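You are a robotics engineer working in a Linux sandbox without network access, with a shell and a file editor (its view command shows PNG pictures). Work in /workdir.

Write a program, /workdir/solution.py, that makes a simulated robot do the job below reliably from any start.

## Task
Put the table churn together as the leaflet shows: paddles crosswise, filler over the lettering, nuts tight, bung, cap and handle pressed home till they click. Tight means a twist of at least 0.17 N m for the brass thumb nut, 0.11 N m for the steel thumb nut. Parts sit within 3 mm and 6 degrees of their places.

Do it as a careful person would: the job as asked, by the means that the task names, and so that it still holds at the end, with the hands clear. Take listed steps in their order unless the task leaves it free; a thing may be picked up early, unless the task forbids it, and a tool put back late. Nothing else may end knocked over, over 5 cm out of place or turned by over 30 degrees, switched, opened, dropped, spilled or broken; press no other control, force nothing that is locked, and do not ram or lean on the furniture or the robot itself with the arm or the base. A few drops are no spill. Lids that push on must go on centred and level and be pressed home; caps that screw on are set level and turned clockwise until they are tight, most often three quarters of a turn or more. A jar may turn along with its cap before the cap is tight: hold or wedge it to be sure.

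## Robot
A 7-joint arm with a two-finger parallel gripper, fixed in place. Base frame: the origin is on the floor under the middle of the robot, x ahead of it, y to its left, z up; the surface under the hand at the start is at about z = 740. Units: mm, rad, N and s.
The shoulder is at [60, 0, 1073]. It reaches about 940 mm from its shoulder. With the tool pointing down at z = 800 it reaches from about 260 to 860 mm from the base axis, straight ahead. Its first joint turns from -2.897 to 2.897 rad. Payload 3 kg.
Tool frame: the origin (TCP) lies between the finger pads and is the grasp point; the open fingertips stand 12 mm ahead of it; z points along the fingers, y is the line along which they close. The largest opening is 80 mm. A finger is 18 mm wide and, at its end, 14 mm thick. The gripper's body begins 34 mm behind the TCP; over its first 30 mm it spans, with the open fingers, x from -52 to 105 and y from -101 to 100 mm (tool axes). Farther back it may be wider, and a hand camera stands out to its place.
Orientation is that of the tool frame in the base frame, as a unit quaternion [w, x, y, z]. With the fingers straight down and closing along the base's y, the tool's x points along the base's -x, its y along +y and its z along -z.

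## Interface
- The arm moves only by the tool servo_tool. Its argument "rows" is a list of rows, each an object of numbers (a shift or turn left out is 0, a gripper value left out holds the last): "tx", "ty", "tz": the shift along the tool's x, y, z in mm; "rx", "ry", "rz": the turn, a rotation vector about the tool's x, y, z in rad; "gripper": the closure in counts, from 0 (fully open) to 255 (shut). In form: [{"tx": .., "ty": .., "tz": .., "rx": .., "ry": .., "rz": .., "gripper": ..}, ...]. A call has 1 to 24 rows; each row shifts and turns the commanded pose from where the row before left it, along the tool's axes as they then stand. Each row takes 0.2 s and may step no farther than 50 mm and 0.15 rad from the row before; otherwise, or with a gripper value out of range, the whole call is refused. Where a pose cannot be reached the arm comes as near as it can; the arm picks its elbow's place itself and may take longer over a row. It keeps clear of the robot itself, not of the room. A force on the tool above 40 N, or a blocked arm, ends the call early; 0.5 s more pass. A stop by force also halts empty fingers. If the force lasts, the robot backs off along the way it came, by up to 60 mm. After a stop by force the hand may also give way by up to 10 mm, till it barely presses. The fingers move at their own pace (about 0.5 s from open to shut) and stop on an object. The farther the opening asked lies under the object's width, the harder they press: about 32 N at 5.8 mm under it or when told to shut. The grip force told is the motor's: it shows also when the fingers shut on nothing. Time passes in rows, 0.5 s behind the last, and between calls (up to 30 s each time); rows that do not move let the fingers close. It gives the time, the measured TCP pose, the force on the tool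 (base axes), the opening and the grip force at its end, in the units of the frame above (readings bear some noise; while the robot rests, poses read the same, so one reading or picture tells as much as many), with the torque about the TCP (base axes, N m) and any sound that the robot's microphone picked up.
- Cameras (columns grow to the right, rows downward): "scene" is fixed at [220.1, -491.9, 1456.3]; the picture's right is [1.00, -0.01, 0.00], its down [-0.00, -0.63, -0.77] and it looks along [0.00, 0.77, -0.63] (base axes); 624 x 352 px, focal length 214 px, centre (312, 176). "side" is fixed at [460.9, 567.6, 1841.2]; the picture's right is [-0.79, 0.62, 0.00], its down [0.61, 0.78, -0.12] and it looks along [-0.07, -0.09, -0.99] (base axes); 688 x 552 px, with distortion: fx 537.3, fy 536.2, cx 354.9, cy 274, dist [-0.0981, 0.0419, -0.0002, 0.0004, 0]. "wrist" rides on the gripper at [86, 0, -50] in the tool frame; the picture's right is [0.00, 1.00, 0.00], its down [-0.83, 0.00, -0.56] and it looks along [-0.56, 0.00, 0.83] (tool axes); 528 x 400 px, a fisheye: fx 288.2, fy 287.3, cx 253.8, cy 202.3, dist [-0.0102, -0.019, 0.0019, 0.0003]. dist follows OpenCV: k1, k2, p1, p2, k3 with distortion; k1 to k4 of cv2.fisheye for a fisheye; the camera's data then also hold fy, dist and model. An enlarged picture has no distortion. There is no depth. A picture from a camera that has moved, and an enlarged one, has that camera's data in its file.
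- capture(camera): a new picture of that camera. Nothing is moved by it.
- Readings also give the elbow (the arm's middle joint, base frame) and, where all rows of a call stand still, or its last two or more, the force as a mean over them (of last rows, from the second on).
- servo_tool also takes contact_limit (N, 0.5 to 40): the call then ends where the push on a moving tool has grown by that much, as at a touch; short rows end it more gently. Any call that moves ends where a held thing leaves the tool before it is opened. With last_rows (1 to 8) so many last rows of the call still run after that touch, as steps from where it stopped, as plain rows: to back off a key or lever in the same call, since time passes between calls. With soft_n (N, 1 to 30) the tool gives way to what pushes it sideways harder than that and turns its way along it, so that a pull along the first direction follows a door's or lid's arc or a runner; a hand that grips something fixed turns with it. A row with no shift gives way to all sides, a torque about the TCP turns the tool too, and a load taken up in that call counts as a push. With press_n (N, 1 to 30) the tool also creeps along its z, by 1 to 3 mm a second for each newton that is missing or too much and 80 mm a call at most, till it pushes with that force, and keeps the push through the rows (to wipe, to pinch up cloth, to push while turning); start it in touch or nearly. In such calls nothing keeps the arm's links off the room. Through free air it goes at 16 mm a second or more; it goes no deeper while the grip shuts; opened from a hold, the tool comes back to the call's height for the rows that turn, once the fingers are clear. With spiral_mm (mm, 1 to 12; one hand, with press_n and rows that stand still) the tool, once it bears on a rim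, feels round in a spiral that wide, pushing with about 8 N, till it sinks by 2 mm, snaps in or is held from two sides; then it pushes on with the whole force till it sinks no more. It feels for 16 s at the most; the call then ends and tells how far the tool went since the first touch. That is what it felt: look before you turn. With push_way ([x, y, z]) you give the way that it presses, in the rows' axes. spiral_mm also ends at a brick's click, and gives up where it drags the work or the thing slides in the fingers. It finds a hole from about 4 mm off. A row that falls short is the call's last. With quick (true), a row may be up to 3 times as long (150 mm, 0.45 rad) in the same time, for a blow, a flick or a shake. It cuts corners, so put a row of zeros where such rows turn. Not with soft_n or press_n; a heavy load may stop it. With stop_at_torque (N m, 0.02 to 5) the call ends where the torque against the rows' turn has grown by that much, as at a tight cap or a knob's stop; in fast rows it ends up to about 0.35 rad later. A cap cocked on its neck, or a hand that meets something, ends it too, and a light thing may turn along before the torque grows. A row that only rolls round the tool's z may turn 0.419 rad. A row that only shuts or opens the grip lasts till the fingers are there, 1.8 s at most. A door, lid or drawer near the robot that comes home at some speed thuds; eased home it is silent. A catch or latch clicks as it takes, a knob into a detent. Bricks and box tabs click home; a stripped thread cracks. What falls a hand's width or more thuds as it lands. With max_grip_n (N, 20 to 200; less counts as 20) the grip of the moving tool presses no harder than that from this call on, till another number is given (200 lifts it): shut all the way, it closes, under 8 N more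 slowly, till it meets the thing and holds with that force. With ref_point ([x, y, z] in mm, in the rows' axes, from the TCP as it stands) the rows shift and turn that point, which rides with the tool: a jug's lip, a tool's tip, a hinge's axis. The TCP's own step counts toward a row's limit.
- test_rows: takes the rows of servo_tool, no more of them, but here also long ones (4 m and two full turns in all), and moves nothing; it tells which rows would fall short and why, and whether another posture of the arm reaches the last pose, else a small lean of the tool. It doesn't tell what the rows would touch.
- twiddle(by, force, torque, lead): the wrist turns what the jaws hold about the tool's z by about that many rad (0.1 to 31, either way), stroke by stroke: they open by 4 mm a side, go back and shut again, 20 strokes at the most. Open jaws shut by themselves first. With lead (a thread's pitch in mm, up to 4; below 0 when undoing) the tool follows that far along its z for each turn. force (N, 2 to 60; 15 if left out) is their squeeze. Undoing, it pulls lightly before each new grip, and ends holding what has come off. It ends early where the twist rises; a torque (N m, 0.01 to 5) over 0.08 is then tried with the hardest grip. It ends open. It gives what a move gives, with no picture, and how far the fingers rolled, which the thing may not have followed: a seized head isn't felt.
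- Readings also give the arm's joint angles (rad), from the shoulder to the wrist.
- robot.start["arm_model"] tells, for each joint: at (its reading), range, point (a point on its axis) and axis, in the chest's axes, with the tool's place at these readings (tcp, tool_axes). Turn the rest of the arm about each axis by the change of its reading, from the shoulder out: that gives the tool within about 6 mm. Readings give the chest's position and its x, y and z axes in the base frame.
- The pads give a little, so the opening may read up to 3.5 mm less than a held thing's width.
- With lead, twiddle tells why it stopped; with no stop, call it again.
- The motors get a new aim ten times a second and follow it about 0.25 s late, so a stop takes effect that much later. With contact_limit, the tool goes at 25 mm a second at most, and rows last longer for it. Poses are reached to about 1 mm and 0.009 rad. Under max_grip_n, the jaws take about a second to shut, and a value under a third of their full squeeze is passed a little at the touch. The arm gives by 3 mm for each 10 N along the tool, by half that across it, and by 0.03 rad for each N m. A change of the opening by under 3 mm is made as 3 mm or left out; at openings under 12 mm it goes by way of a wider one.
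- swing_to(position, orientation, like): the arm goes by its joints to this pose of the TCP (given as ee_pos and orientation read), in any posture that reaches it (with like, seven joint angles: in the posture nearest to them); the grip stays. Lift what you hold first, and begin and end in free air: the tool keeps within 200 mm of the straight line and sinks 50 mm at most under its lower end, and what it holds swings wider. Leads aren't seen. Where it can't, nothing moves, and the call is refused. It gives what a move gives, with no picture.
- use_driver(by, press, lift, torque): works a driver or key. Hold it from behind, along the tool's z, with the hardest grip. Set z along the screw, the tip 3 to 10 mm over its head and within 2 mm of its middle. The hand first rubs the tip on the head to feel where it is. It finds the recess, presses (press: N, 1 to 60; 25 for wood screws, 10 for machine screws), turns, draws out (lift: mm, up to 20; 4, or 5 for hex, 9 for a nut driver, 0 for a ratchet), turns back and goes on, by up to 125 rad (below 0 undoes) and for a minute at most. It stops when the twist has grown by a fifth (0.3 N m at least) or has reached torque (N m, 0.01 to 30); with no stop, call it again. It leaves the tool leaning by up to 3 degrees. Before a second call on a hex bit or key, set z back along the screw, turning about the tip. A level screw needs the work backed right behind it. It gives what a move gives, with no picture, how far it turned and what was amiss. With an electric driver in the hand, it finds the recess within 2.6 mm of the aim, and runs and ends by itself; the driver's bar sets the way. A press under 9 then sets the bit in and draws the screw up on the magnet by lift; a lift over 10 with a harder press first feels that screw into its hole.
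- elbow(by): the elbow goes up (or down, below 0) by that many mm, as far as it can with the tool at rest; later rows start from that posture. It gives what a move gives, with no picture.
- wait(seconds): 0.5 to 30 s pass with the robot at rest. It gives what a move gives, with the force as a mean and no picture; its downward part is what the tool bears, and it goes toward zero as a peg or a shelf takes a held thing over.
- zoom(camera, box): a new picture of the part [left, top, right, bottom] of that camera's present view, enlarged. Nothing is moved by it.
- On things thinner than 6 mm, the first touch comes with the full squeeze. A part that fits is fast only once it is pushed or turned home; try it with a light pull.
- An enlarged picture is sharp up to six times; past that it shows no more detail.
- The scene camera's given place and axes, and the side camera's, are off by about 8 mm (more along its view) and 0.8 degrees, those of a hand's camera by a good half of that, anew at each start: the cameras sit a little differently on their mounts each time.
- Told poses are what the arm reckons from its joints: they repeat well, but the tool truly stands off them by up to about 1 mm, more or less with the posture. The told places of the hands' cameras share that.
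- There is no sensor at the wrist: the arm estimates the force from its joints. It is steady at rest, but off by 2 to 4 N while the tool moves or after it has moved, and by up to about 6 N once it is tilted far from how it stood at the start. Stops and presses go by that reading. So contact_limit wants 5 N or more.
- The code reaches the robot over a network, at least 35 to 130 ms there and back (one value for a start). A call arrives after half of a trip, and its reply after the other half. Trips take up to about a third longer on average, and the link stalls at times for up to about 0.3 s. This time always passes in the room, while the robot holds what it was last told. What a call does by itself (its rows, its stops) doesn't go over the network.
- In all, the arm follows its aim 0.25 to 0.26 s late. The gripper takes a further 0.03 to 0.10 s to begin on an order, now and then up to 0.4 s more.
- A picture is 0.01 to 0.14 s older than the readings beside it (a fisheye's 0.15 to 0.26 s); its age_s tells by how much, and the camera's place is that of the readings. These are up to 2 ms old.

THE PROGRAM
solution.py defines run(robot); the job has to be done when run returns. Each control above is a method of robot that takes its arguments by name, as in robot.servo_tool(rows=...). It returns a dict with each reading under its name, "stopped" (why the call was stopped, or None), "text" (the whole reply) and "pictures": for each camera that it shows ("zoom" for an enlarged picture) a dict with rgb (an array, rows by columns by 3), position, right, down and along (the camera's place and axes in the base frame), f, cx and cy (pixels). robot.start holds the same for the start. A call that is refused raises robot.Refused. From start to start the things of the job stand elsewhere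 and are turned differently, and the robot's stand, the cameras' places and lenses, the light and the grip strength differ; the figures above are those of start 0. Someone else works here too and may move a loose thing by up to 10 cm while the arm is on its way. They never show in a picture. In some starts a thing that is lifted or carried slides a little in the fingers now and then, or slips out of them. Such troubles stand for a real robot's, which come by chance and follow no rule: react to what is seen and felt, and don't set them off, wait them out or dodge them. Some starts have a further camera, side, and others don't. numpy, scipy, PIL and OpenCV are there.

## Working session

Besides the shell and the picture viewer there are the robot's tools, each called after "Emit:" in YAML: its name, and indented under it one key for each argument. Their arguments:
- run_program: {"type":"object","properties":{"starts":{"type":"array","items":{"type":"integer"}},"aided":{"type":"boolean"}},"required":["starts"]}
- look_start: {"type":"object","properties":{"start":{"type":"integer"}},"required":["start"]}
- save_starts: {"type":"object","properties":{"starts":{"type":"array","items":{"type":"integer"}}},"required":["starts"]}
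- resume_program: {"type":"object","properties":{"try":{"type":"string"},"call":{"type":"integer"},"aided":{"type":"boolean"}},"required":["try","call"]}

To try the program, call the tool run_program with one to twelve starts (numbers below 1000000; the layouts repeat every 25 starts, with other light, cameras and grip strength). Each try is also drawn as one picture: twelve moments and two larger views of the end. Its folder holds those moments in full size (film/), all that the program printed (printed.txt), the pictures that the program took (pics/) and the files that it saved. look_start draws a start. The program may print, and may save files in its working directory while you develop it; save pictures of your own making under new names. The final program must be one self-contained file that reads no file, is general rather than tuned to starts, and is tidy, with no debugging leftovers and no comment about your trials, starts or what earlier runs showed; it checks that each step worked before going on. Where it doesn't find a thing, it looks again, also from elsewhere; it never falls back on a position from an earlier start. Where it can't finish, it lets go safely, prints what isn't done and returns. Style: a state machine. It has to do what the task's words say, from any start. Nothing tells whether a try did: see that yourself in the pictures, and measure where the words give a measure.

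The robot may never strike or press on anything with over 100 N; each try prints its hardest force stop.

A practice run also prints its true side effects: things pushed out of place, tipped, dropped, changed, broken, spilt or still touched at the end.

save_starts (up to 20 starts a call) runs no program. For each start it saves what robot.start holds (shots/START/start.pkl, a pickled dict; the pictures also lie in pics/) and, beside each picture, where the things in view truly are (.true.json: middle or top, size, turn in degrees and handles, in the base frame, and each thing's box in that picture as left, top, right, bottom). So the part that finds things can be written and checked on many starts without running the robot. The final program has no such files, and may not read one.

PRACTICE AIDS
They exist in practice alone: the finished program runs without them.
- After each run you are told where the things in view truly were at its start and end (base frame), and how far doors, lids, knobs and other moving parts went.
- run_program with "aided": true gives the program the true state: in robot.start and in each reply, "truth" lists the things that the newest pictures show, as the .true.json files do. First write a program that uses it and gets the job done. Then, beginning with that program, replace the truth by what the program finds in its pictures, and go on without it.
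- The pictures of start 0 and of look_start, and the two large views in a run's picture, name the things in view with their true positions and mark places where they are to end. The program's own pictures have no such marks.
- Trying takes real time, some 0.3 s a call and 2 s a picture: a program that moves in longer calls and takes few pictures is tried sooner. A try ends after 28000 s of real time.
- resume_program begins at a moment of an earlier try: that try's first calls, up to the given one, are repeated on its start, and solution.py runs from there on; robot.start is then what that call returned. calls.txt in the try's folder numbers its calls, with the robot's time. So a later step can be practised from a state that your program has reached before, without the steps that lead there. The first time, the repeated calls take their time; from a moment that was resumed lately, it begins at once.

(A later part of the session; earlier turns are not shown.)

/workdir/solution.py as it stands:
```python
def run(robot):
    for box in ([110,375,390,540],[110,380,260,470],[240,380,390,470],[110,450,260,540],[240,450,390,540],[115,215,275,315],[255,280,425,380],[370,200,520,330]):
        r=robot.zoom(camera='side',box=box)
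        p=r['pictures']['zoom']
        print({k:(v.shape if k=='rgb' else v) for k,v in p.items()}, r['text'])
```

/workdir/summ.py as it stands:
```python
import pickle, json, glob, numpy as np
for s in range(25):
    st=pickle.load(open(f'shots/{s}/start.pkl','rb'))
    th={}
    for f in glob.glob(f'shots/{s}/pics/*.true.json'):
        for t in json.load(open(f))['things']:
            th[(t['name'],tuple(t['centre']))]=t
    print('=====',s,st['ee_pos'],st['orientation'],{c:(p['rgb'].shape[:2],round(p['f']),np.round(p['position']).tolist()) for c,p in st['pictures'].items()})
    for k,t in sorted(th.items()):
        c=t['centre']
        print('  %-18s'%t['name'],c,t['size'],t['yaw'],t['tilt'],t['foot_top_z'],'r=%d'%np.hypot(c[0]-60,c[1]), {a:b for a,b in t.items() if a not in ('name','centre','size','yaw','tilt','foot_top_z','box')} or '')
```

View /workdir/pics/leaf1.png

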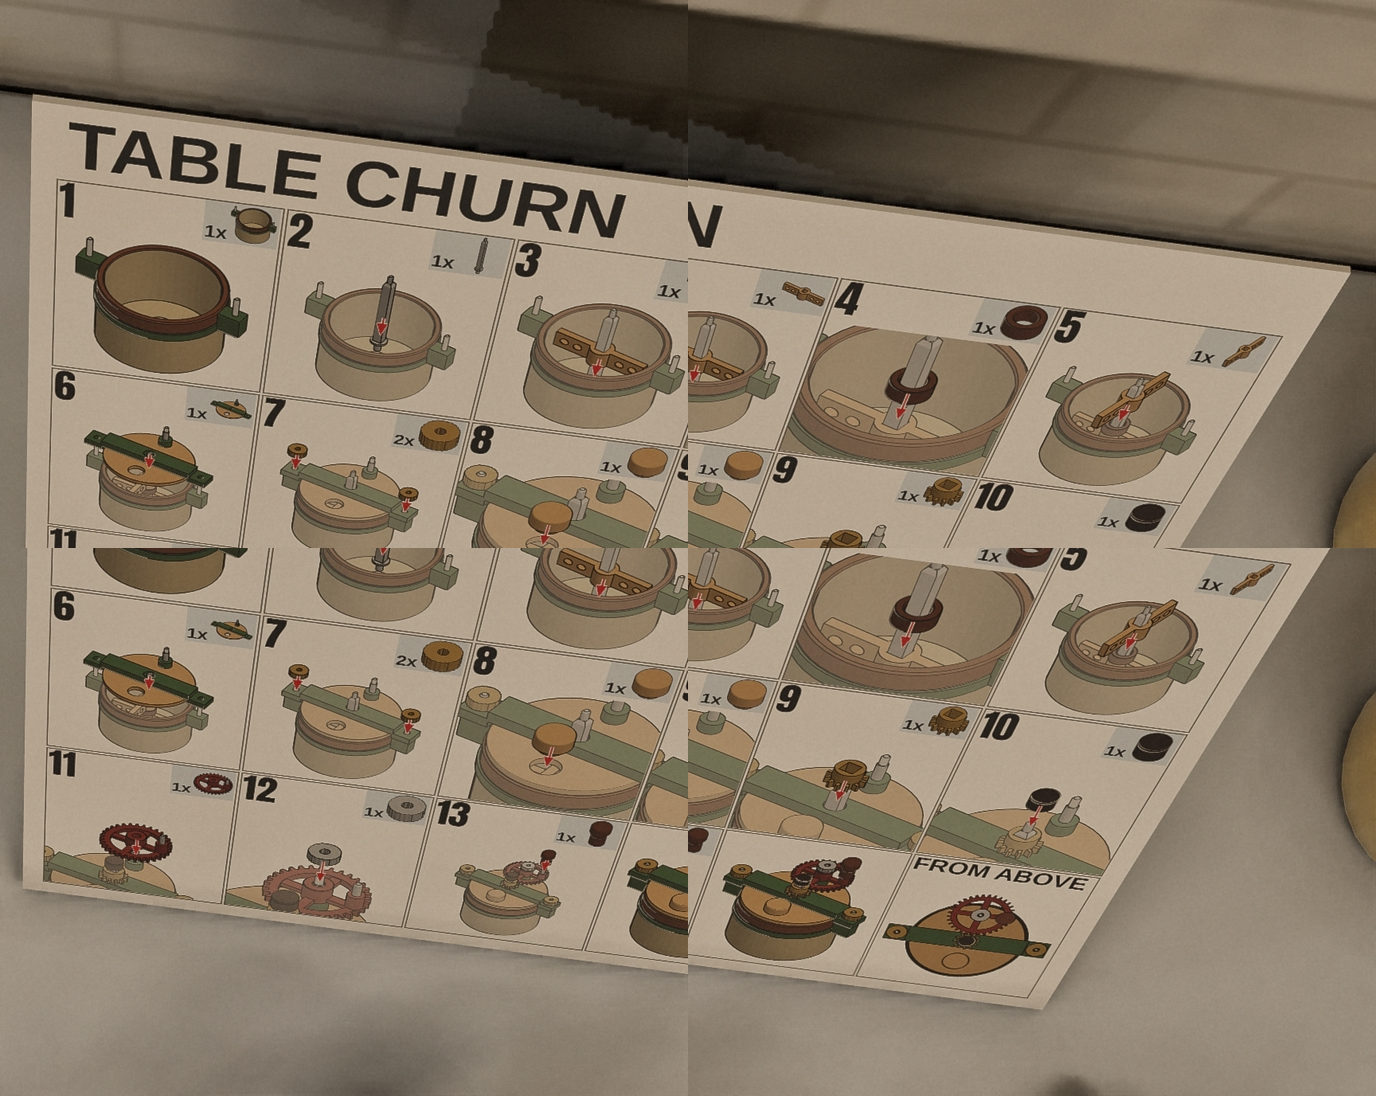

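View /workdir/runs/003_start0/pics/006_zoom.png

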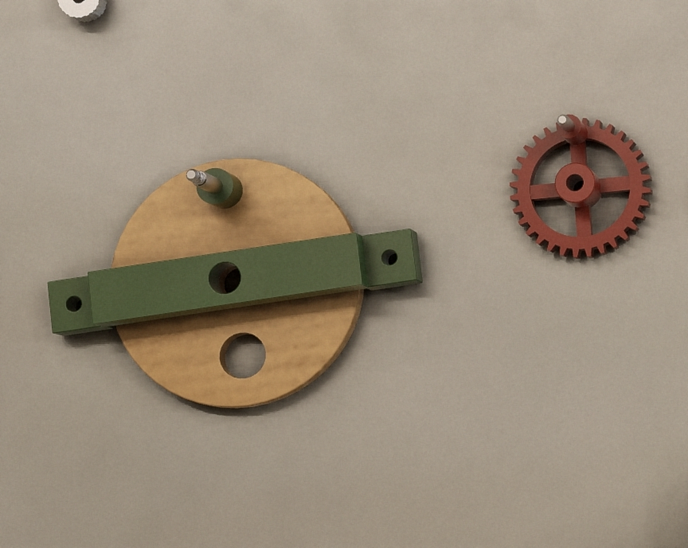

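View /workdir/runs/003_start0/pics/007_zoom.png

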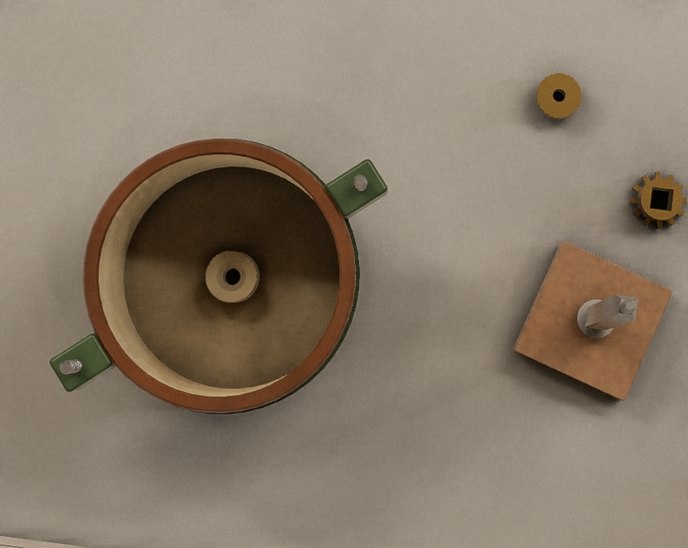

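View /workdir/runs/003_start0/pics/008_zoom.png

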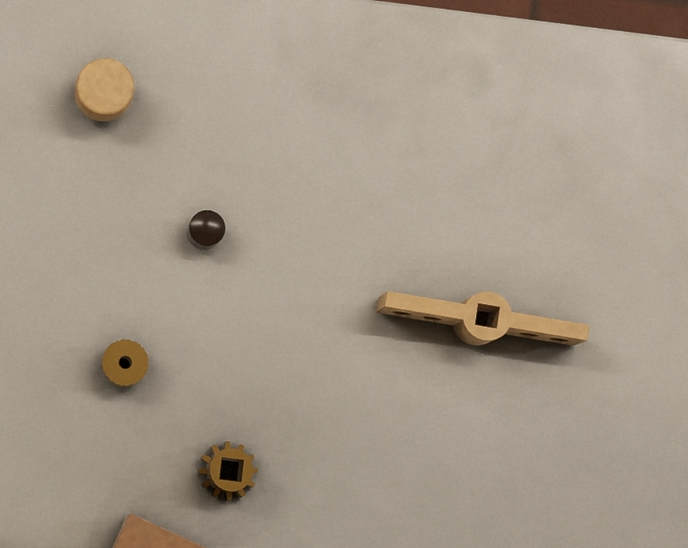

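View /workdir/runs/003_start0/film.png

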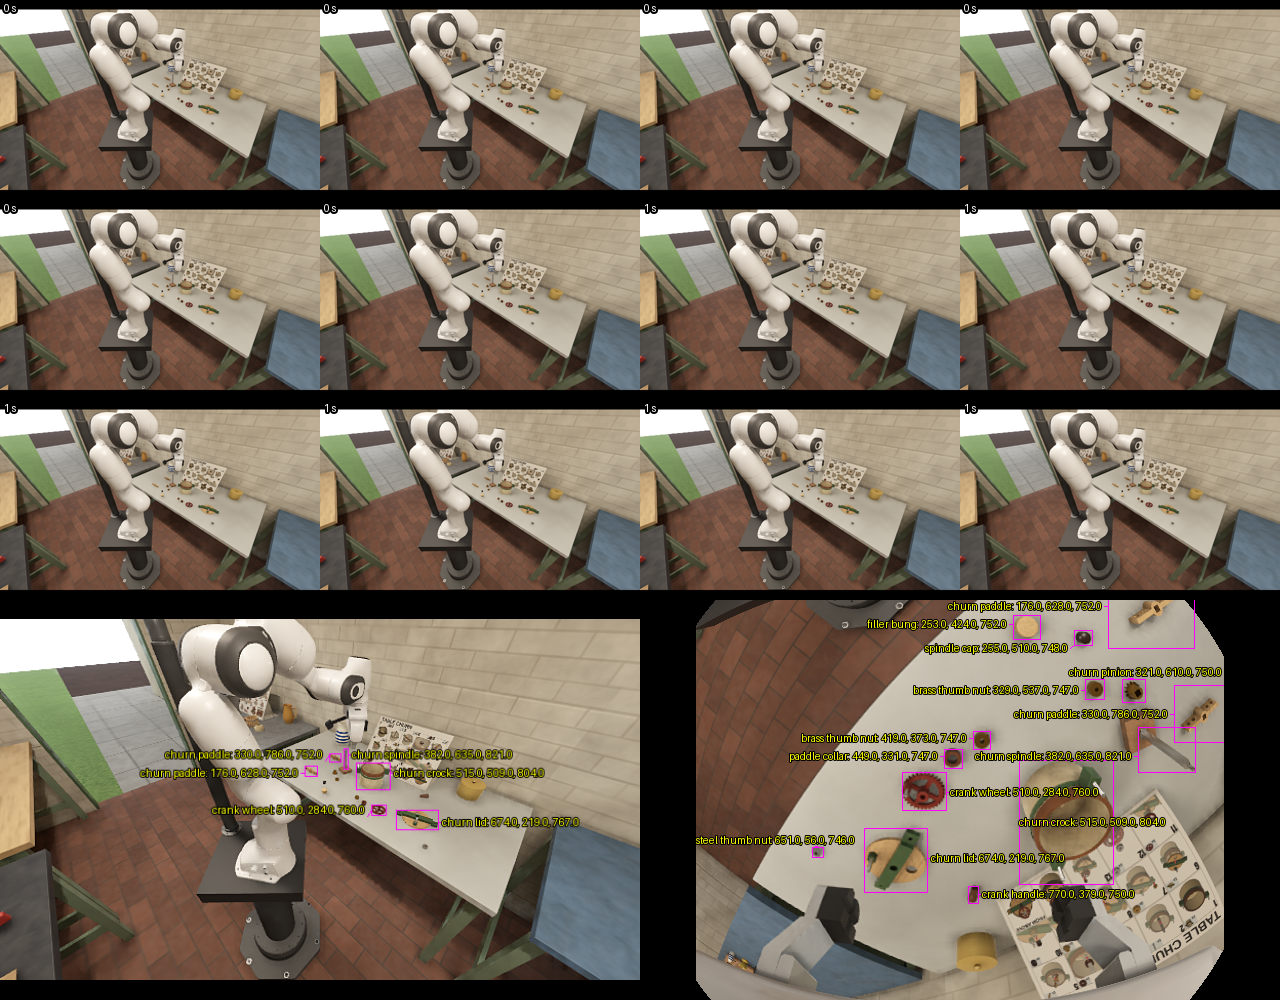

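```bash
cd /workdir; python3 -c "
from PIL import Image, ImageDraw
import pickle
o=Image.new('RGB',(5*344,5*276))
for s in range(25):
    st=pickle.load(open(f'shots/{s}/start.pkl','rb'))
    p=st['pictures']
    print(s,list(p), st['ee_pos'], st['joint angles'], st['chest position'])
    im=Image.fromarray(p['side']['rgb'] if 'side' in p else p['wrist']['rgb']).resize((344,276))
    ImageDraw.Draw(im).text((5,5),str(s),fill=(255,255,0))
    o.paste(im,((s%5)*344,(s//5)*276))
o.save('pics/all_side.png')
"
```

```text
0 ['scene', 'wrist', 'side'] [355.9, 329.3, 1079.9] [0.836, -0.321, 0.002, 2.393, 0.0, 1.072, 0.838] [0.1, 0.0, 1073.1]
1 ['scene', 'wrist', 'side'] [471.0, -41.9, 1016.4] [-0.079, -0.337, -0.023, 2.58, -0.009, 0.897, -0.094] [-0.0, 0.2, 1072.9]
2 ['scene', 'wrist', 'side'] [0.0, 445.1, 1044.4] [0.869, -0.379, 0.796, 2.423, 0.318, 1.014, 1.456] [0.1, 0.1, 1073.1]
3 ['scene', 'wrist', 'side'] [437.3, 59.2, 1066.2] [0.145, -0.506, 0.01, 2.588, 0.005, 1.059, 0.15] [-0.0, -0.0, 1073.0]
4 ['scene', 'wrist', 'side'] [467.0, 45.4, 1084.5] [0.091, -0.431, 0.019, 2.478, 0.009, 1.094, 0.103] [-0.1, -0.1, 1072.9]
5 ['scene', 'wrist', 'side'] [467.2, 54.3, 1072.0] [0.112, -0.415, 0.019, 2.499, 0.009, 1.059, 0.126] [-0.1, 0.0, 1073.0]
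6 ['scene', 'wrist', 'side'] [0.6, 429.5, 1093.5] [1.042, -0.447, 0.604, 2.388, 0.272, 1.143, 1.484] [0.1, 0.0, 1073.3]
7 ['scene', 'wrist', 'side'] [63.0, 501.2, 1108.8] [1.089, -0.187, 0.449, 2.161, 0.089, 1.148, 1.492] [-0.0, -0.1, 1072.8]
8 ['scene', 'wrist', 'side'] [324.5, 283.3, 1119.1] [1.189, -0.559, -0.316, 2.464, -0.183, 1.22, 0.983] [0.2, -0.0, 1073.1]
9 ['scene', 'wrist', 'side'] [236.3, 317.6, 1018.4] [1.049, -0.508, 0.016, 2.721, 0.01, 0.93, 1.058] [-0.1, 0.0, 1072.9]
10 ['scene', 'wrist', 'side'] [458.6, 234.6, 1063.9] [0.515, -0.244, 0.017, 2.36, 0.005, 1.026, 0.529] [0.1, -0.0, 1073.0]
11 ['scene', 'wrist', 'side'] [451.2, 87.1, 1050.9] [0.192, -0.426, 0.026, 2.566, 0.012, 1.002, 0.208] [-0.1, 0.1, 1073.1]
12 ['scene', 'wrist', 'side'] [454.3, 169.8, 1092.4] [0.405, -0.375, 0.002, 2.409, 0.0, 1.108, 0.405] [0.2, 0.0, 1073.1]
13 ['scene', 'wrist', 'side'] [389.2, 130.6, 1116.1] [0.347, -0.642, 0.026, 2.559, 0.017, 1.225, 0.361] [-0.2, -0.1, 1073.0]
14 ['scene', 'wrist', 'side'] [251.1, 391.9, 1043.5] [1.112, -0.304, 0.005, 2.475, 0.002, 0.97, 1.115] [0.2, -0.2, 1072.9]
15 ['scene', 'wrist', 'side'] [420.8, 186.7, 1077.3] [0.473, -0.436, 0.003, 2.503, 0.003, 1.075, 0.476] [-0.1, -0.1, 1073.0]
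16 ['scene', 'wrist', 'side'] [291.3, 477.9, 1100.0] [1.082, -0.07, 0.037, 2.075, 0.003, 1.136, 1.117] [-0.1, -0.1, 1073.0]
17 ['scene', 'wrist', 'side'] [221.0, 348.8, 1073.6] [1.121, -0.508, 0.016, 2.569, 0.009, 1.079, 1.131] [0.1, -0.1, 1073.0]
18 ['scene', 'wrist', 'side'] [224.0, 490.5, 1025.3] [1.246, -0.038, 0.0, 2.239, 0.0, 0.941, 1.248] [-0.0, -0.1, 1072.9]
19 ['scene', 'wrist', 'side'] [405.9, 32.1, 1114.3] [0.058, -0.663, 0.031, 2.578, 0.019, 1.229, 0.075] [-0.1, -0.2, 1073.1]
20 ['scene', 'wrist', 'side'] [366.9, -344.3, 1012.7] [-0.799, -0.183, -0.044, 2.44, -0.012, 0.885, -0.833] [0.1, -0.0, 1073.0]
21 ['scene', 'wrist', 'side'] [-13.8, 410.5, 1041.6] [1.08, -0.45, 0.641, 2.524, 0.311, 1.009, 1.499] [0.1, 0.1, 1073.1]
22 ['scene', 'wrist', 'side'] [418.5, 245.6, 1098.8] [0.595, -0.365, 0.003, 2.382, 0.002, 1.124, 0.599] [0.0, 0.0, 1072.8]
23 ['scene', 'wrist', 'side'] [456.5, 163.9, 1025.6] [0.377, -0.3, 0.014, 2.52, 0.005, 0.922, 0.387] [0.1, -0.0, 1073.1]
24 ['scene', 'wrist', 'side'] [41.9, 487.6, 1055.2] [1.031, -0.188, 0.557, 2.293, 0.117, 1.011, 1.518] [-0.2, 0.0, 1073.2]
```

View /workdir/pics/all_side.png

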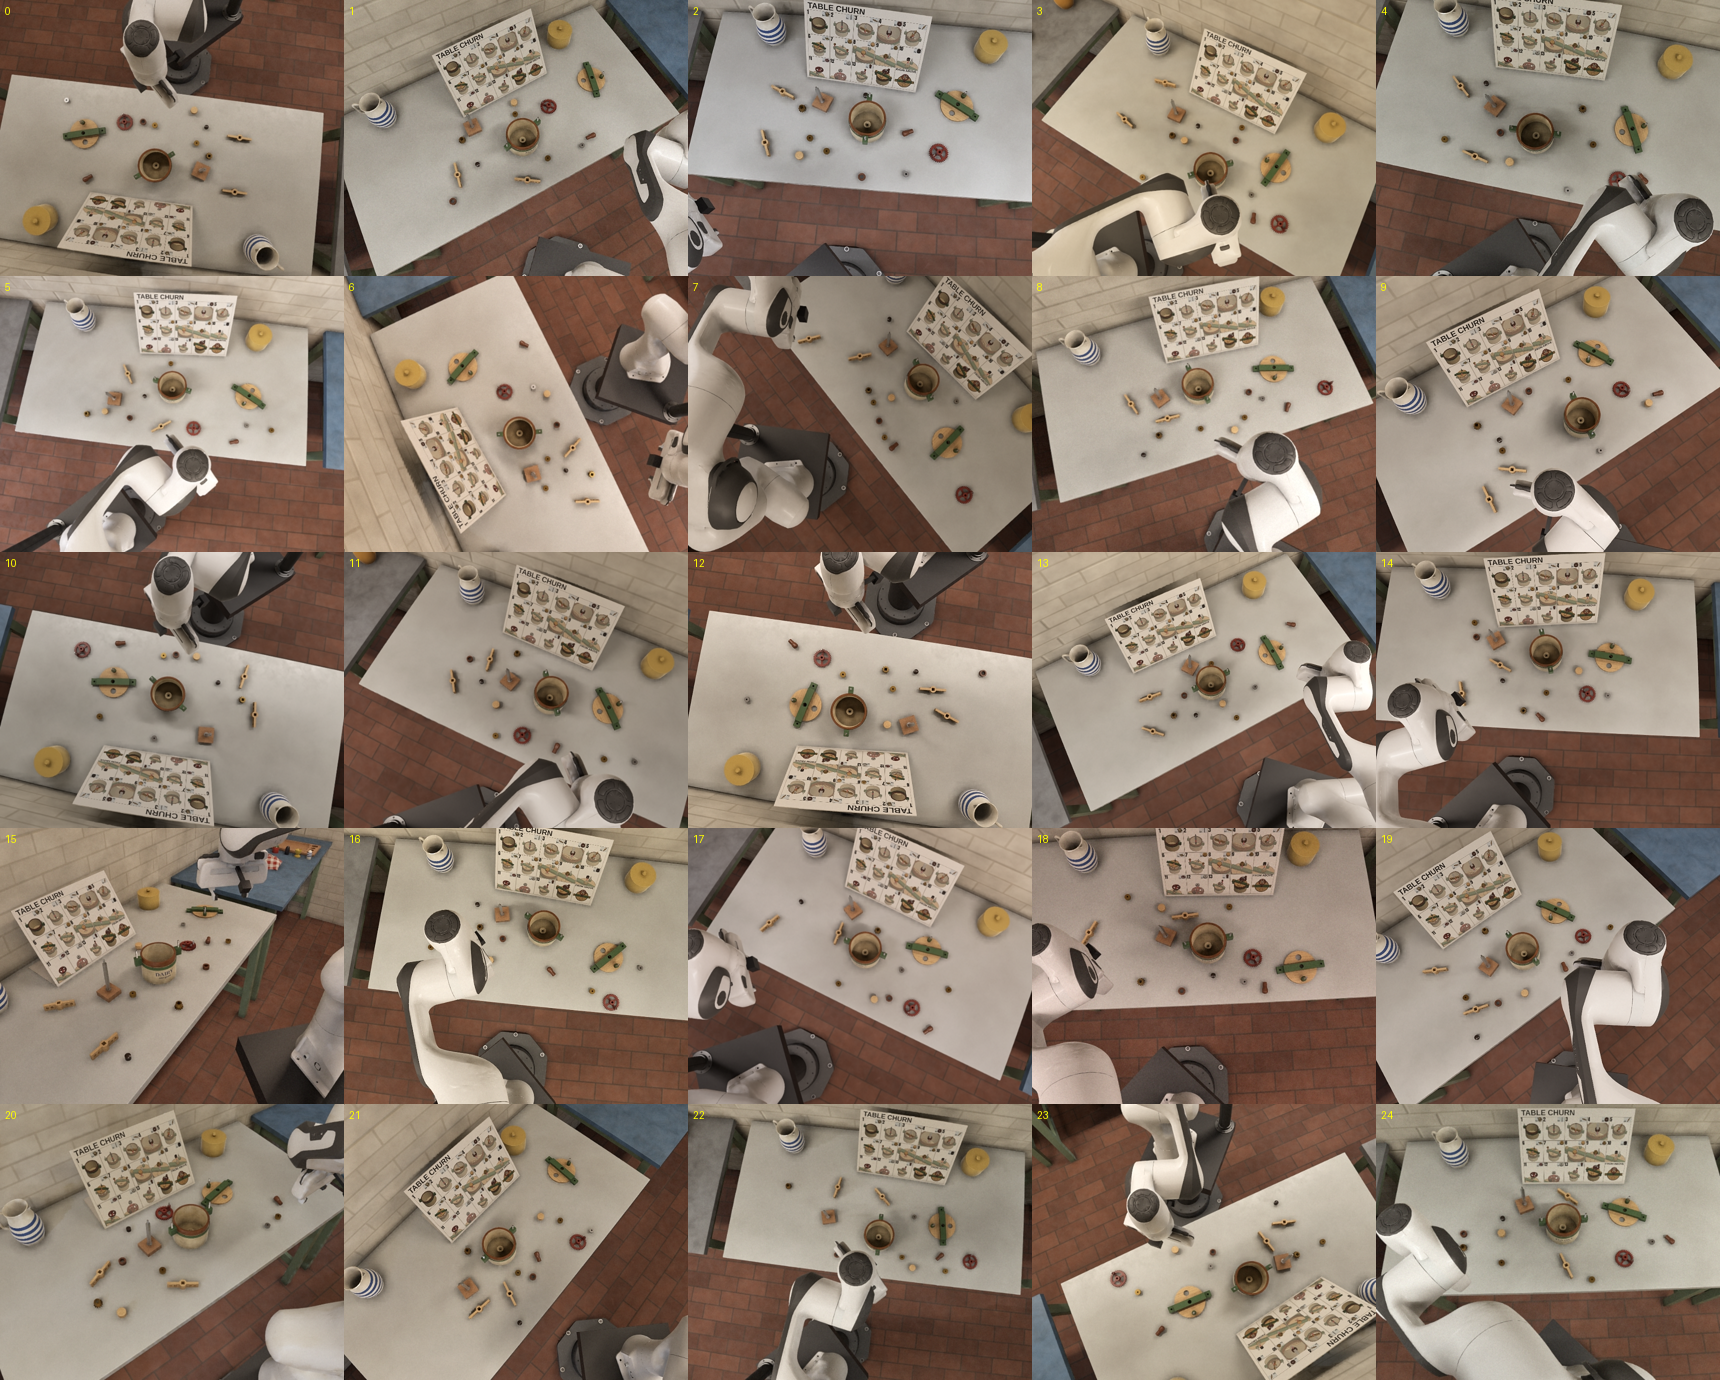

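```bash
mkdir -p /workdir/dev && cd /workdir; python3 summ.py | awk '/=====/{s=$2} /r=/{n=split($0,a,"r="); r=a[2]+0; if (r>770 || r<400 || /crock/) print s, $1,$2,$3,$4,$5,$6, r}' | column -c 200
cat > dev/base0.py <<'E'
import numpy as np, cv2, pickle
from scipy.spatial.transform import Rotation as Rot
def quatR(q): return Rot.from_quat([q[1],q[2],q[3],q[0]]).as_matrix()
def Rz(a): return Rot.from_rotvec([0,0,a]).as_matrix()
def Ry(a): return Rot.from_rotvec([0,a,0]).as_matrix()
def Rx(a): return Rot.from_rotvec([a,0,0]).as_matrix()
R0=np.diag([-1.,1,-1])
def down(yaw,lean=0.): return Rz(yaw)@Ry(-lean)@R0
CAMP=np.array([86.,0,-50]); CAMA=np.array([-0.5624,0,0.8269])
class A:
    def __init__(s,robot):
        s.robot=robot; s.last=robot.start; s.log=[]
    @property
    def p(s): return np.array(s.last['ee_pos'],float)
    @property
    def R(s): return quatR(s.last['orientation'])
    def call(s,name,**k):
        r=getattr(s.robot,name)(**k)
        if 'ee_pos' in r: s.last=r
        return r
    def rows(s,p,R,step=45,astep=0.14,p0=None,R0_=None):
        p0=s.p if p0 is None else p0; Ra=s.R if R0_ is None else R0_
        rv=Rot.from_matrix(Ra.T@R).as_rotvec()
        n=int(max(1,np.ceil(np.linalg.norm(p-p0)/step),np.ceil(np.linalg.norm(rv)/astep)))
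        out=[];Rc=Ra
        for i in range(n):
            t=Rc.T@(p-p0)/n; w=rv/n
            out.append(dict(tx=t[0],ty=t[1],tz=t[2],rx=w[0],ry=w[1],rz=w[2]))
            Rc=Rc@Rot.from_rotvec(w).as_matrix()
        return [{k:float(v) for k,v in r.items()} for r in out]
    def move(s,p,R=None,step=45,**k):
        p=np.array(p,float); R=s.R if R is None else R
        rows=s.rows(p,R,step)
        for i in range(0,len(rows),24):
            r=s.call('servo_tool',rows=rows[i:i+24],**k)
            if r['stopped']: print('stopped',r['stopped']); break
        return r
    def grip(s,w,**k):
        return s.call('servo_tool',rows=[{'gripper':int(round(255*(1-w/80)))}],**k)
    def look(s,target,yaw,lean,dist):
        R=down(yaw,lean)
        p=np.array(target,float)-R@(CAMP+CAMA*dist)
        return s.move(p,R)
    def zoom(s,box,tag=''):
        r=s.robot.zoom(camera='wrist',box=[float(b) for b in box]); pic=r['pictures']['zoom']
        s.log.append(dict(tag=tag,pic=pic,p=s.p,R=s.R,w=s.last['grip_width'])); return pic
    def cap(s,tag=''):
        r=s.robot.capture(camera='wrist'); pic=r['pictures']['wrist']
        s.log.append(dict(tag=tag,pic=pic,p=s.p,R=s.R,w=s.last['grip_width'])); return pic
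    def save(s): pickle.dump(s.log,open('log.pkl','wb'))
E
cat > dev/e1.py <<'E'
def run(robot):
    a=A(robot)
    r=a.look([515,509,800],0.8,0,300)
    print(r['text']); print(r.keys(), list(r['pictures']))
    r=robot.capture(camera='wrist'); print(r['text'], r.keys())
    for box in ([210,167,298,233],[150,120,350,280],[210,300,298,366],[20,20,120,100]):
        r=robot.zoom(camera='wrist',box=box); print(r['text'], {k:(v.shape if k=='rgb' else v) for k,v in r['pictures']['zoom'].items()})
    for i in range(3):
        r=a.call('servo_tool',rows=[{'tx':0.3}]); print(r['ee_pos'],r['orientation'],r['time_s'],r['wrist_force'])
    for i in range(3):
        r=a.call('servo_tool',rows=[{}]); print(r['ee_pos'],r['orientation'],r['time_s'],r['wrist_force'])
    for w in (60,40,20,10,0,80):
        r=a.grip(w); print(w,r['grip_width'],r['grasp_force'],r['time_s'])
        if w in (20,0): a.zoom([160,250,350,395])
    print(robot.test_rows(rows=[{'tx':-400}])['text'])
    print(robot.test_rows(rows=[{'tx':-100}]))
E
cat dev/base0.py dev/e1.py > solution.py
```

```text
bash: column: command not found
```

Emit:
run_program:
  starts: [0]

```text
start 0: the program ran to its end; ended at 14 s after 22 calls; force stops 0; side effects: none; picture: runs/004_start0/film.png
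truly, at the start (base frame, mm): churn crock middle [515.0, 509.0, 804.0], turned 175.0 degrees; churn spindle middle [382.0, 635.0, 821.0], turned -47.0 degrees; churn paddle middle [330.0, 786.0, 752.0], turned -46.0 degrees; churn paddle middle [176.0, 628.0, 752.0], turned 133.0 degrees; paddle collar middle [449.0, 331.0, 747.0], turned 157.0 degrees; churn lid middle [674.0, 219.0, 767.0], turned 151.0 degrees; churn pinion middle [321.0, 610.0, 750.0], turned 135.0 degrees; crank wheel middle [510.0, 284.0, 760.0], turned -122.0 degrees; brass thumb nut middle [329.0, 537.0, 747.0], turned -165.0 degrees; brass thumb nut middle [419.0, 373.0, 747.0], turned 63.0 degrees; spindle cap middle [255.0, 510.0, 748.0], turned -86.0 degrees; steel thumb nut middle [651.0, 56.0, 746.0], turned -98.0 degrees; crank handle middle [770.0, 379.0, 750.0], turned 174.0 degrees; filler bung middle [253.0, 424.0, 752.0], turned -74.0 degrees
truly, at the end (base frame, mm): churn crock middle [515.0, 509.0, 804.0], turned 175.0 degrees; churn spindle middle [382.0, 635.0, 821.0], turned -47.0 degrees; churn paddle middle [330.0, 786.0, 752.0], turned -46.0 degrees; churn paddle middle [176.0, 628.0, 752.0], turned 133.0 degrees; paddle collar middle [449.0, 331.0, 747.0], turned 157.0 degrees; churn lid middle [674.0, 219.0, 767.0], turned 151.0 degrees; churn pinion middle [321.0, 610.0, 750.0], turned 135.0 degrees; crank wheel middle [510.0, 284.0, 760.0], turned -122.0 degrees; brass thumb nut middle [329.0, 537.0, 747.0], turned -165.0 degrees; brass thumb nut middle [419.0, 373.0, 747.0], turned 63.0 degrees; spindle cap middle [255.0, 510.0, 748.0], turned -86.0 degrees; steel thumb nut middle [651.0, 56.0, 746.0], turned -98.0 degrees; crank handle middle [770.0, 379.0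, 750.0], turned 174.0 degrees; filler bung middle [253.0, 424.0, 752.0], turned -74.0 degrees; spindle holder middle [385.0, 637.0, 749.0], turned -62.0 degrees; table churn leaflet middle [714.0, 647.0, 873.0], turned -45.0 degrees
: [0.846, 0.23, 0.0, 1.957, 0.002, 0.956, 0.042]
elbow: [161.2, 114.2, 1361.8]
joints allow a turn about the tool's z of: [2.094, -3.84]
chest position: [0.0, -0.1, 1073.1]
chest axes: [[1.0, 0.0, 0.0001], [0.0, 1.0, 0.0001], [-0.0001, -0.0001, 1.0]]
dict_keys(['stopped', 'text', 'time_s', 'ee_pos', 'orientation', 'wrist_force', 'moment', 'grip_width', 'grasp_force', 'joint angles', 'elbow', "joints allow a turn about the tool's z of", 'chest position', 'chest axes', 'pictures']) []
taken dict_keys(['stopped', 'text', 'taken', 'pictures'])
5.93 times; it has an f, cx and cy of its own {'position': array([ 397.5,  387.3, 1048.3]), 'right': array([-0.719 ,  0.6949,  0.0012]), 'down': array([0.5763, 0.5952, 0.56  ]), 'along': array([ 0.3884,  0.4034, -0.8286]), 'f': 1707.6, 'cx': 262.6, 'cy': 277.6, 'age_s': 0.223, 'rgb': (528, 528, 3)}
2.45 times; it has an f, cx and cy of its own {'position': array([ 397.9,  387.5, 1048.1]), 'right': array([-0.7181,  0.6959,  0.0009]), 'down': array([0.5766, 0.5943, 0.5607]), 'along': array([ 0.3896,  0.4032, -0.828 ]), 'f': 706.5, 'cx': 274.7, 'cy': 270.3, 'age_s': 0.224, 'rgb': (528, 528, 3)}
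5.25 times; it has an f, cx and cy of its own {'position': array([ 397.8,  387.5, 1048. ]), 'right': array([-0.7179,  0.6962,  0.0009]), 'down': array([0.5767, 0.5941, 0.5609]), 'along': array([ 0.3899,  0.4032, -0.8279]), 'f': 1513.1, 'cx': 262.8, 'cy': -497.4, 'age_s': 0.224, 'rgb': (528, 528, 3)}
2.05 times; it has an f, cx and cy of its own {'position': array([ 397.8,  387.5, 1047.9]), 'right': array([-0.7177,  0.6963,  0.0009]), 'down': array([0.5769, 0.5939, 0.5609]), 'along': array([ 0.39  ,  0.403 , -0.8279]), 'f': 592.0, 'cx': 841.3, 'cy': 713.2, 'age_s': 0.224, 'rgb': (528, 528, 3)}
[457.5, 450.0, 998.1] [-0.001, -0.389, 0.921, 0.0] 3.1 [0.0, 1.1, 0.2]
[457.5, 450.0, 998.1] [-0.001, -0.389, 0.921, 0.0] 3.9 [0.0, 1.1, 0.3]
[456.2, 449.0, 998.1] [-0.001, -0.389, 0.921, 0.0] 4.7 [1.5, 1.4, 0.3]
[456.3, 449.0, 998.1] [-0.001, -0.389, 0.921, 0.0] 5.4 [1.5, 1.3, 0.0]
[456.3, 449.0, 998.2] [-0.001, -0.389, 0.921, 0.0] 6.2 [1.4, 1.4, 0.1]
[456.3, 449.0, 998.2] [-0.001, -0.389, 0.921, 0.0] 7.0 [1.3, 1.5, 0.1]
60 60.0 0.0 8.0
40 40.0 0.1 9.0
20 20.0 0.0 10.0
10 9.9 0.0 11.1
0 0.0 24.6 12.1
80 80.0 0.1 13.3
would fall short: row 1 (row 1: the arm is stretched; short by 204.0 mm and 0.0 rad; no clear posture reaches the last pose from here)
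{'stopped': None, 'text': 'every row is in reach', 'every row is in reach': '', 'pictures': {}}
```

```bash
cd /workdir; cat > mont.py <<'E'
import sys
from PIL import Image, ImageDraw
out=sys.argv[1]; cols=int(sys.argv[2]); sz=int(sys.argv[3]); fs=sys.argv[4:]
rows=(len(fs)+cols-1)//cols
o=Image.new('RGB',(cols*sz,rows*sz))
for i,f in enumerate(fs):
    im=Image.open(f).convert('RGB'); k=sz/max(im.size); im=im.resize((int(im.size[0]*k),int(im.size[1]*k)),Image.LANCZOS)
    ImageDraw.Draw(im).text((3,3),f.split('/')[-1][:-4],fill=(255,255,0))
    o.paste(im,((i%cols)*sz,(i//cols)*sz))
o.save(out)
E
head -20 runs/004_start0/printed.txt; python3 mont.py pics/m.png 4 400 runs/004_start0/pics/00[1-9]*.png runs/004_start0/pics/01*.png 2>&1 | tail -1;  python3 mont.py pics/m.png 4 400 runs/004_start0/pics/00[1-9]*.png; ls runs/004_start0 runs/004_start0/pics; python3 summ.py | awk '/=====/{s=$2} /r=/{n=split($0,a,"r="); r=a[2]+0; if (r>780 || r<400 || /crock/) printf "%s:%s-%s r%d; ", s, $1,$2, r}'
```

```text
time_s: 1.8
ee_pos: [457.6, 450.0, 999.4]
orientation: [-0.002, -0.392, 0.92, 0.0]
wrist_force: [0.4, 1.4, -1.2]
moment: [-0.18, 0.07, 0.05]
grip_width: 80.0
grasp_force: 0.0
joint angles: [0.846, 0.23, 0.0, 1.957, 0.002, 0.956, 0.042]
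elbow: [161.2, 114.2, 1361.8]
joints allow a turn about the tool's z of: [2.094, -3.84]
chest position: [0.0, -0.1, 1073.1]
chest axes: [[1.0, 0.0, 0.0001], [0.0, 1.0, 0.0001], [-0.0001, -0.0001, 1.0]]
dict_keys(['stopped', 'text', 'time_s', 'ee_pos', 'orientation', 'wrist_force', 'moment', 'grip_width', 'grasp_force', 'joint angles', 'elbow', "joints allow a turn about the tool's z of", 'chest position', 'chest axes', 'pictures']) []
taken dict_keys(['stopped', 'text', 'taken', 'pictures'])
5.93 times; it has an f, cx and cy of its own {'position': array([ 397.5,  387.3, 1048.3]), 'right': array([-0.719 ,  0.6949,  0.0012]), 'down': array([0.5763, 0.5952, 0.56  ]), 'along': array([ 0.3884,  0.4034, -0.8286]), 'f': 1707.6, 'cx': 262.6, 'cy': 277.6, 'age_s': 0.223, 'rgb': (528, 528, 3)}
2.45 times; it has an f, cx and cy of its own {'position': array([ 397.9,  387.5, 1048.1]), 'right': array([-0.7181,  0.6959,  0.0009]), 'down': array([0.5766, 0.5943, 0.5607]), 'along': array([ 0.3896,  0.4032, -0.828 ]), 'f': 706.5, 'cx': 274.7, 'cy': 270.3, 'age_s': 0.224, 'rgb': (528, 528, 3)}
5.25 times; it has an f, cx and cy of its own {'position': array([ 397.8,  387.5, 1048. ]), 'right': array([-0.7179,  0.6962,  0.0009]), 'down': array([0.5767, 0.5941, 0.5609]), 'along': array([ 0.3899,  0.4032, -0.8279]), 'f': 1513.1, 'cx': 262.8, 'cy': -497.4, 'age_s': 0.224, 'rgb': (528, 528, 3)}
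2.05 times; it has an f, cx and cy of its own {'position': array([ 397.8,  387.5, 1047.9]), 'right': array([-0.7177,  0.6963,  0.0009]), 'down': array([0.5769, 0.5939, 0.5609]), 'along': array([ 0.39  ,  0.403 , -0.8279]), 'f': 592.0, 'cx': 841.3, 'cy': 713.2, 'age_s': 0.224, 'rgb': (528, 528, 3)}
[457.5, 450.0, 998.1] [-0.001, -0.389, 0.921, 0.0] 3.1 [0.0, 1.1, 0.2]
[457.5, 450.0, 998.1] [-0.001, -0.389, 0.921, 0.0] 3.9 [0.0, 1.1, 0.3]
runs/004_start0:
calls.txt
film
film.png
pics
printed.txt
solution.py

runs/004_start0/pics:
000_scene.json
000_scene.png
000_side.json
000_side.png
000_wrist.json
000_wrist.png
002_wrist.json
002_wrist.png
003_zoom.json
003_zoom.png
004_zoom.json
004_zoom.png
005_zoom.json
005_zoom.png
006_zoom.json
006_zoom.png
017_zoom.json
017_zoom.png
021_zoom.json
021_zoom.png
0:churn-crock r682; 0:churn-paddle r831; 0:crank-handle r804; 1:churn-crock r584; 1:churn-lid r830; 2:churn-crock r649; 2:churn-lid r839; 2:churn-paddle r812; 3:brass-thumb r362; 3:churn-crock r500; 3:churn-paddle r799; 4:churn-crock r530; 4:steel-thumb r365; 5:brass-thumb r793; 5:brass-thumb r814; 5:churn-crock r669; 5:churn-lid r839; 6:churn-crock r600; 7:churn-crock r647; 7:spindle-cap r804; 8:churn-crock r752; 8:churn-lid r801; 8:churn-paddle r846; 8:churn-spindle r789; 9:churn-crock r563; 9:churn-lid r840; 10:brass-thumb r831; 10:churn-crock r625; 10:steel-thumb r801; 11:churn-crock r640; 11:churn-pinion r785; 12:churn-crock r695; 12:steel-thumb r876; 13:churn-crock r623; 13:churn-paddle r794; 14:brass-thumb r829; 14:churn-crock r680; 15:churn-crock r595; 15:churn-lid r861; 15:churn-paddle r823; 15:steel-thumb r789; 16:churn-crock r683; 16:spindle-cap r813; 17:brass-thumb r814; 17:churn-crock r655; 17:churn-lid r842; 17:churn-spindle r793; 18:brass-thumb r819; 18:churn-crock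 r590; 19:churn-crock r608; 19:churn-paddle r785; 19:churn-pinion r789; 20:churn-crock r559; 21:churn-crock r663; 21:churn-lid r820; 22:churn-crock r612; 22:churn-lid r804; 22:churn-paddle r812; 22:churn-paddle r798; 22:churn-pinion r851; 23:churn-crock r639; 24:brass-thumb r363; 24:churn-crock r562; 
```

View /workdir/pics/m.png

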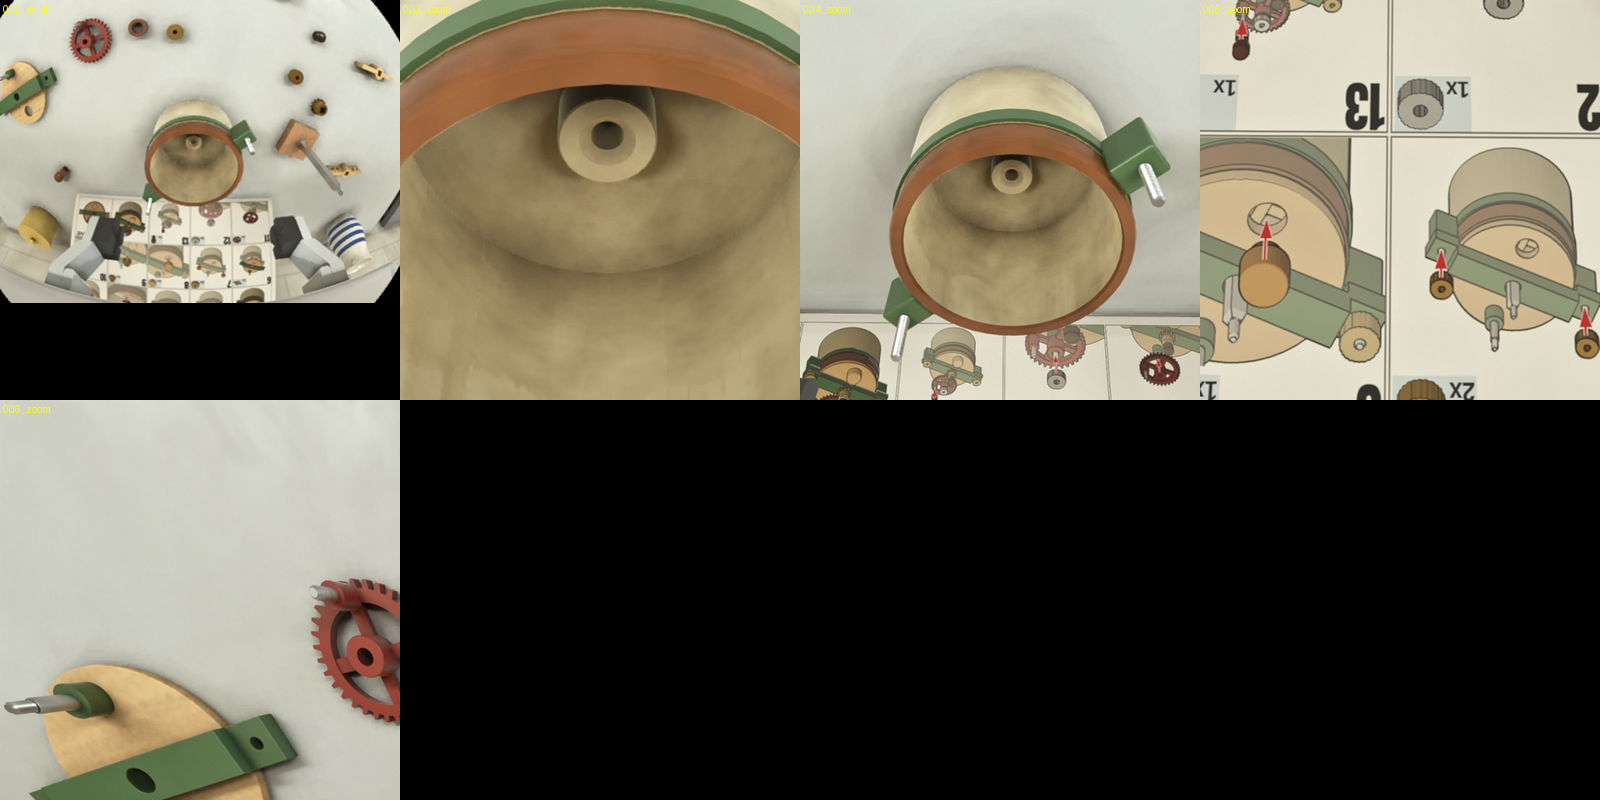

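```bash
cd /workdir; cat > dev/e2.py <<'E'
def run(robot):
    a=A(robot)
    def view(name,t,size,yaw,lean,dist):
        p=a.p.copy()
        R=down(yaw,np.radians(lean)); q=np.array(t,float)-R@(CAMP+CAMA*dist)
        if np.linalg.norm(q[:2]-p[:2])>30 and min(p[2],q[2])<940:
            a.move([p[0],p[1],max(p[2],950)]); a.move([q[0],q[1],max(q[2],950)],R)
        r=a.move(q,R); a.call('wait',seconds=1.0)
        h=max(44,288*size/2/dist)
        a.zoom([254-h,202-h,254+h,202+h],name)
        print(name,lean,np.round(a.p-q,1),a.p)
    def az(t): return np.arctan2(t[1],t[0]-60)
    for name,t,size,views in [
        ('crock',[515,509,800],220,[(0,-34,330),(0.8,0,330),(-0.8,0,330),(0.7,25,300),(-0.6,25,300)]),
        ('spindle',[382,635,830],200,[(0,25,250),(0.8,25,250)]),
        ('sptip',[380,633,880],60,[(0,25,150),(0.8,25,150),(-0.5,0,150),(0,-34,150)]),
        ('spfoot',[384,636,765],70,[(0.4,20,220)]),
        ('paddle',[176,628,752],130,[(0,-34,220),(-0.6,25,180),(0.5,0,180)]),
        ('pinion',[321,610,750],40,[(0,-34,260),(0.3,25,150)]),
        ('brass',[329,537,747],40,[(0,-34,160),(0.3,25,150)]),
        ('cap',[255,510,748],40,[(0,-34,160),(0,25,150)]),
        ('bung',[253,424,752],40,[(0,-34,160),(0,25,150)]),
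        ('collar',[449,331,747],40,[(0,-34,160),(0,25,150)]),
        ('wheel',[510,284,755],90,[(0,-34,180),(0,25,160),(-0.9,25,160)]),
        ('lid',[674,219,760],200,[(0,-34,260),(-0.5,25,240),(0.6,0,240),(-1.0,25,240)]),
        ('steel',[651,56,746],40,[(0,-34,160),(0,25,150)]),
        ('handle',[770,379,750],60,[(0,-20,200),(-0.6,10,180),(-1.4,0,180)]),
        ]:
        for dy,lean,dist in views:
            view(name,t,size,az(t)+dy,lean,dist)
    a.save()
E
cat dev/base0.py dev/e2.py > solution.py
```

```text
(no output)
```

Emit:
run_program:
  starts: [0]
  aided: true

```text
start 0: the program ran to its end; ended at 206 s after 161 calls; force stops 1, the hardest at 85 N; side effects: none; picture: runs/005_start0/film.png
truly, at the start (base frame, mm): churn crock middle [515.0, 509.0, 804.0], turned 175.0 degrees; churn spindle middle [382.0, 635.0, 821.0], turned -47.0 degrees; churn paddle middle [330.0, 786.0, 752.0], turned -46.0 degrees; churn paddle middle [176.0, 628.0, 752.0], turned 133.0 degrees; paddle collar middle [449.0, 331.0, 747.0], turned 157.0 degrees; churn lid middle [674.0, 219.0, 767.0], turned 151.0 degrees; churn pinion middle [321.0, 610.0, 750.0], turned 135.0 degrees; crank wheel middle [510.0, 284.0, 760.0], turned -122.0 degrees; brass thumb nut middle [329.0, 537.0, 747.0], turned -165.0 degrees; brass thumb nut middle [419.0, 373.0, 747.0], turned 63.0 degrees; spindle cap middle [255.0, 510.0, 748.0], turned -86.0 degrees; steel thumb nut middle [651.0, 56.0, 746.0], turned -98.0 degrees; crank handle middle [770.0, 379.0, 750.0], turned 174.0 degrees; filler bung middle [253.0, 424.0, 752.0], turned -74.0 degrees
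truly, at the end (base frame, mm): churn crock middle [515.0, 509.0, 804.0], turned 175.0 degrees; churn spindle middle [381.0, 624.0, 820.0], turned -46.0 degrees; churn paddle middle [330.0, 786.0, 752.0], turned -46.0 degrees; churn paddle middle [176.0, 628.0, 752.0], turned 133.0 degrees; paddle collar middle [449.0, 331.0, 747.0], turned 157.0 degrees; churn lid middle [674.0, 219.0, 767.0], turned 151.0 degrees; churn pinion middle [321.0, 610.0, 750.0], turned 135.0 degrees; crank wheel middle [460.0, 211.0, 760.0], turned -123.0 degrees; brass thumb nut middle [329.0, 537.0, 747.0], turned -165.0 degrees; brass thumb nut middle [419.0, 373.0, 747.0], turned 63.0 degrees; spindle cap middle [255.0, 510.0, 748.0], turned -86.0 degrees; steel thumb nut middle [651.0, 56.0, 746.0], turned -98.0 degrees; crank handle middle [770.0, 379.0, 750.0], turned 174.0 degrees; filler bung middle [253.0, 424.0, 752.0], turned -74.0 degrees; cooler lid middle [1008.0, 401.0, 819.0], turned -45.0 degrees; table churn leaflet middle [714.0, 647.0, 873.0], turned -45.0 degrees
crock -34 [-34.9 -39.4   7. ] [ 508.1  501.  1047.5]
crock 0 [-0.1  0.   0.1] [ 521.9  409.7 1023. ]
crock 0 [-0.8 -1.   0.5] [ 414.7  503.9 1023.4]
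crock 25 [-0.1  0.7  0. ] [510.2 351.1 944.6]
crock 25 [ 0.8 -0.5  0.1] [361.7 470.6 944.7]
spindle 25 [-0.5  0.7 -0.4] [329.2 532.5 948.6]
spindle 25 [-0.3 -0.3 -0.3] [419.3 525.3 948.7]
sptip 25 [ 0.  -0.   0.4] [366.6 606.4 948.2]
sptip 25 [ 0.4 -0.2 -0.4] [390.1 604.6 947.4]
sptip 0 [-0.9  0.4  0.2] [380.5 634.3 954.2]
sptip -34 [ -9.  -17.8   6.7] [390.3 653.4 947.2]
spfoot 20 [-0.1  0.1  0.8] [378.2 555.7 876.9]
paddle -34 [ 1.8 -3.6 22.9] [185.5 666.2 905.4]
paddle 25 [ 0.4 -0.2 -0.1] [137.2 588.4 835. ]
paddle 0 [-0.6 -0.3  0.2] [180.2 613.2 851. ]
pinion -34 [-24.9  -6.5  27.7] [312.8 642.4 948.2]
pinion 25 [-0.4 -0.7  0.1] [317.5 579.7 817.9]
stopped stopped in row 3: the force on the tool passed its limit at 85 N (the readings are from after the stop); the commanded pose is now the measured one
brass -34 [ 1.3  1.4 45.2] [349.4 576.6 862.7]
brass 25 [-0.6 -0.8 -0.2] [323.5 506.8 814.6]
cap -34 [-0.4  0.4 -0.4] [269.9 550.3 818.1]
cap 25 [-0.4 -0.5  0.2] [244.  481.7 816. ]
bung -34 [ 0.5  0.9 -0.7] [271.2 463.8 821.8]
bung 25 [ 0.4 -0.5  0.5] [241.1 396.4 820.3]
collar -34 [ 0.7 -0.4 -0.3] [482.2 358.3 817.2]
collar 25 [-0.3  0.2 -0.2] [426.  311.9 814.6]
wheel -34 [ 0.3 -1.  -0.1] [546.4 305.8 845.4]
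wheel 25 [-0.2 -0.5 -0.3] [477.3 263.  827.6]
wheel 25 [-0.5  0.1 -0. ] [473.3 296.8 827.9]
lid -34 [-14.4   3.7  20. ] [699.5 236.9 950.5]
lid 25 [ 0.  0. -1.] [568.2 235.8 872.8]
lid 0 [-0.  -1.1 -0.1] [645.2 178.3 908.4]
lid 25 [ 0.2 -0.4  0.2] [589.4 284.1 874. ]
steel -34 [-0.5 -0.6 -0.1] [693.   59.4 816.4]
steel 25 [-0.2 -0.4  0.5] [621.1  52.8 814.3]
handle -20 [-32.5 -68.   81.3] [750.4 317.9 948.8]
handle 10 [-0.2  0.1 -0.3] [737.8 382.6 844.4]
handle 0 [-0.3 -0.   0.1] [760.3 391.  848.9]
```

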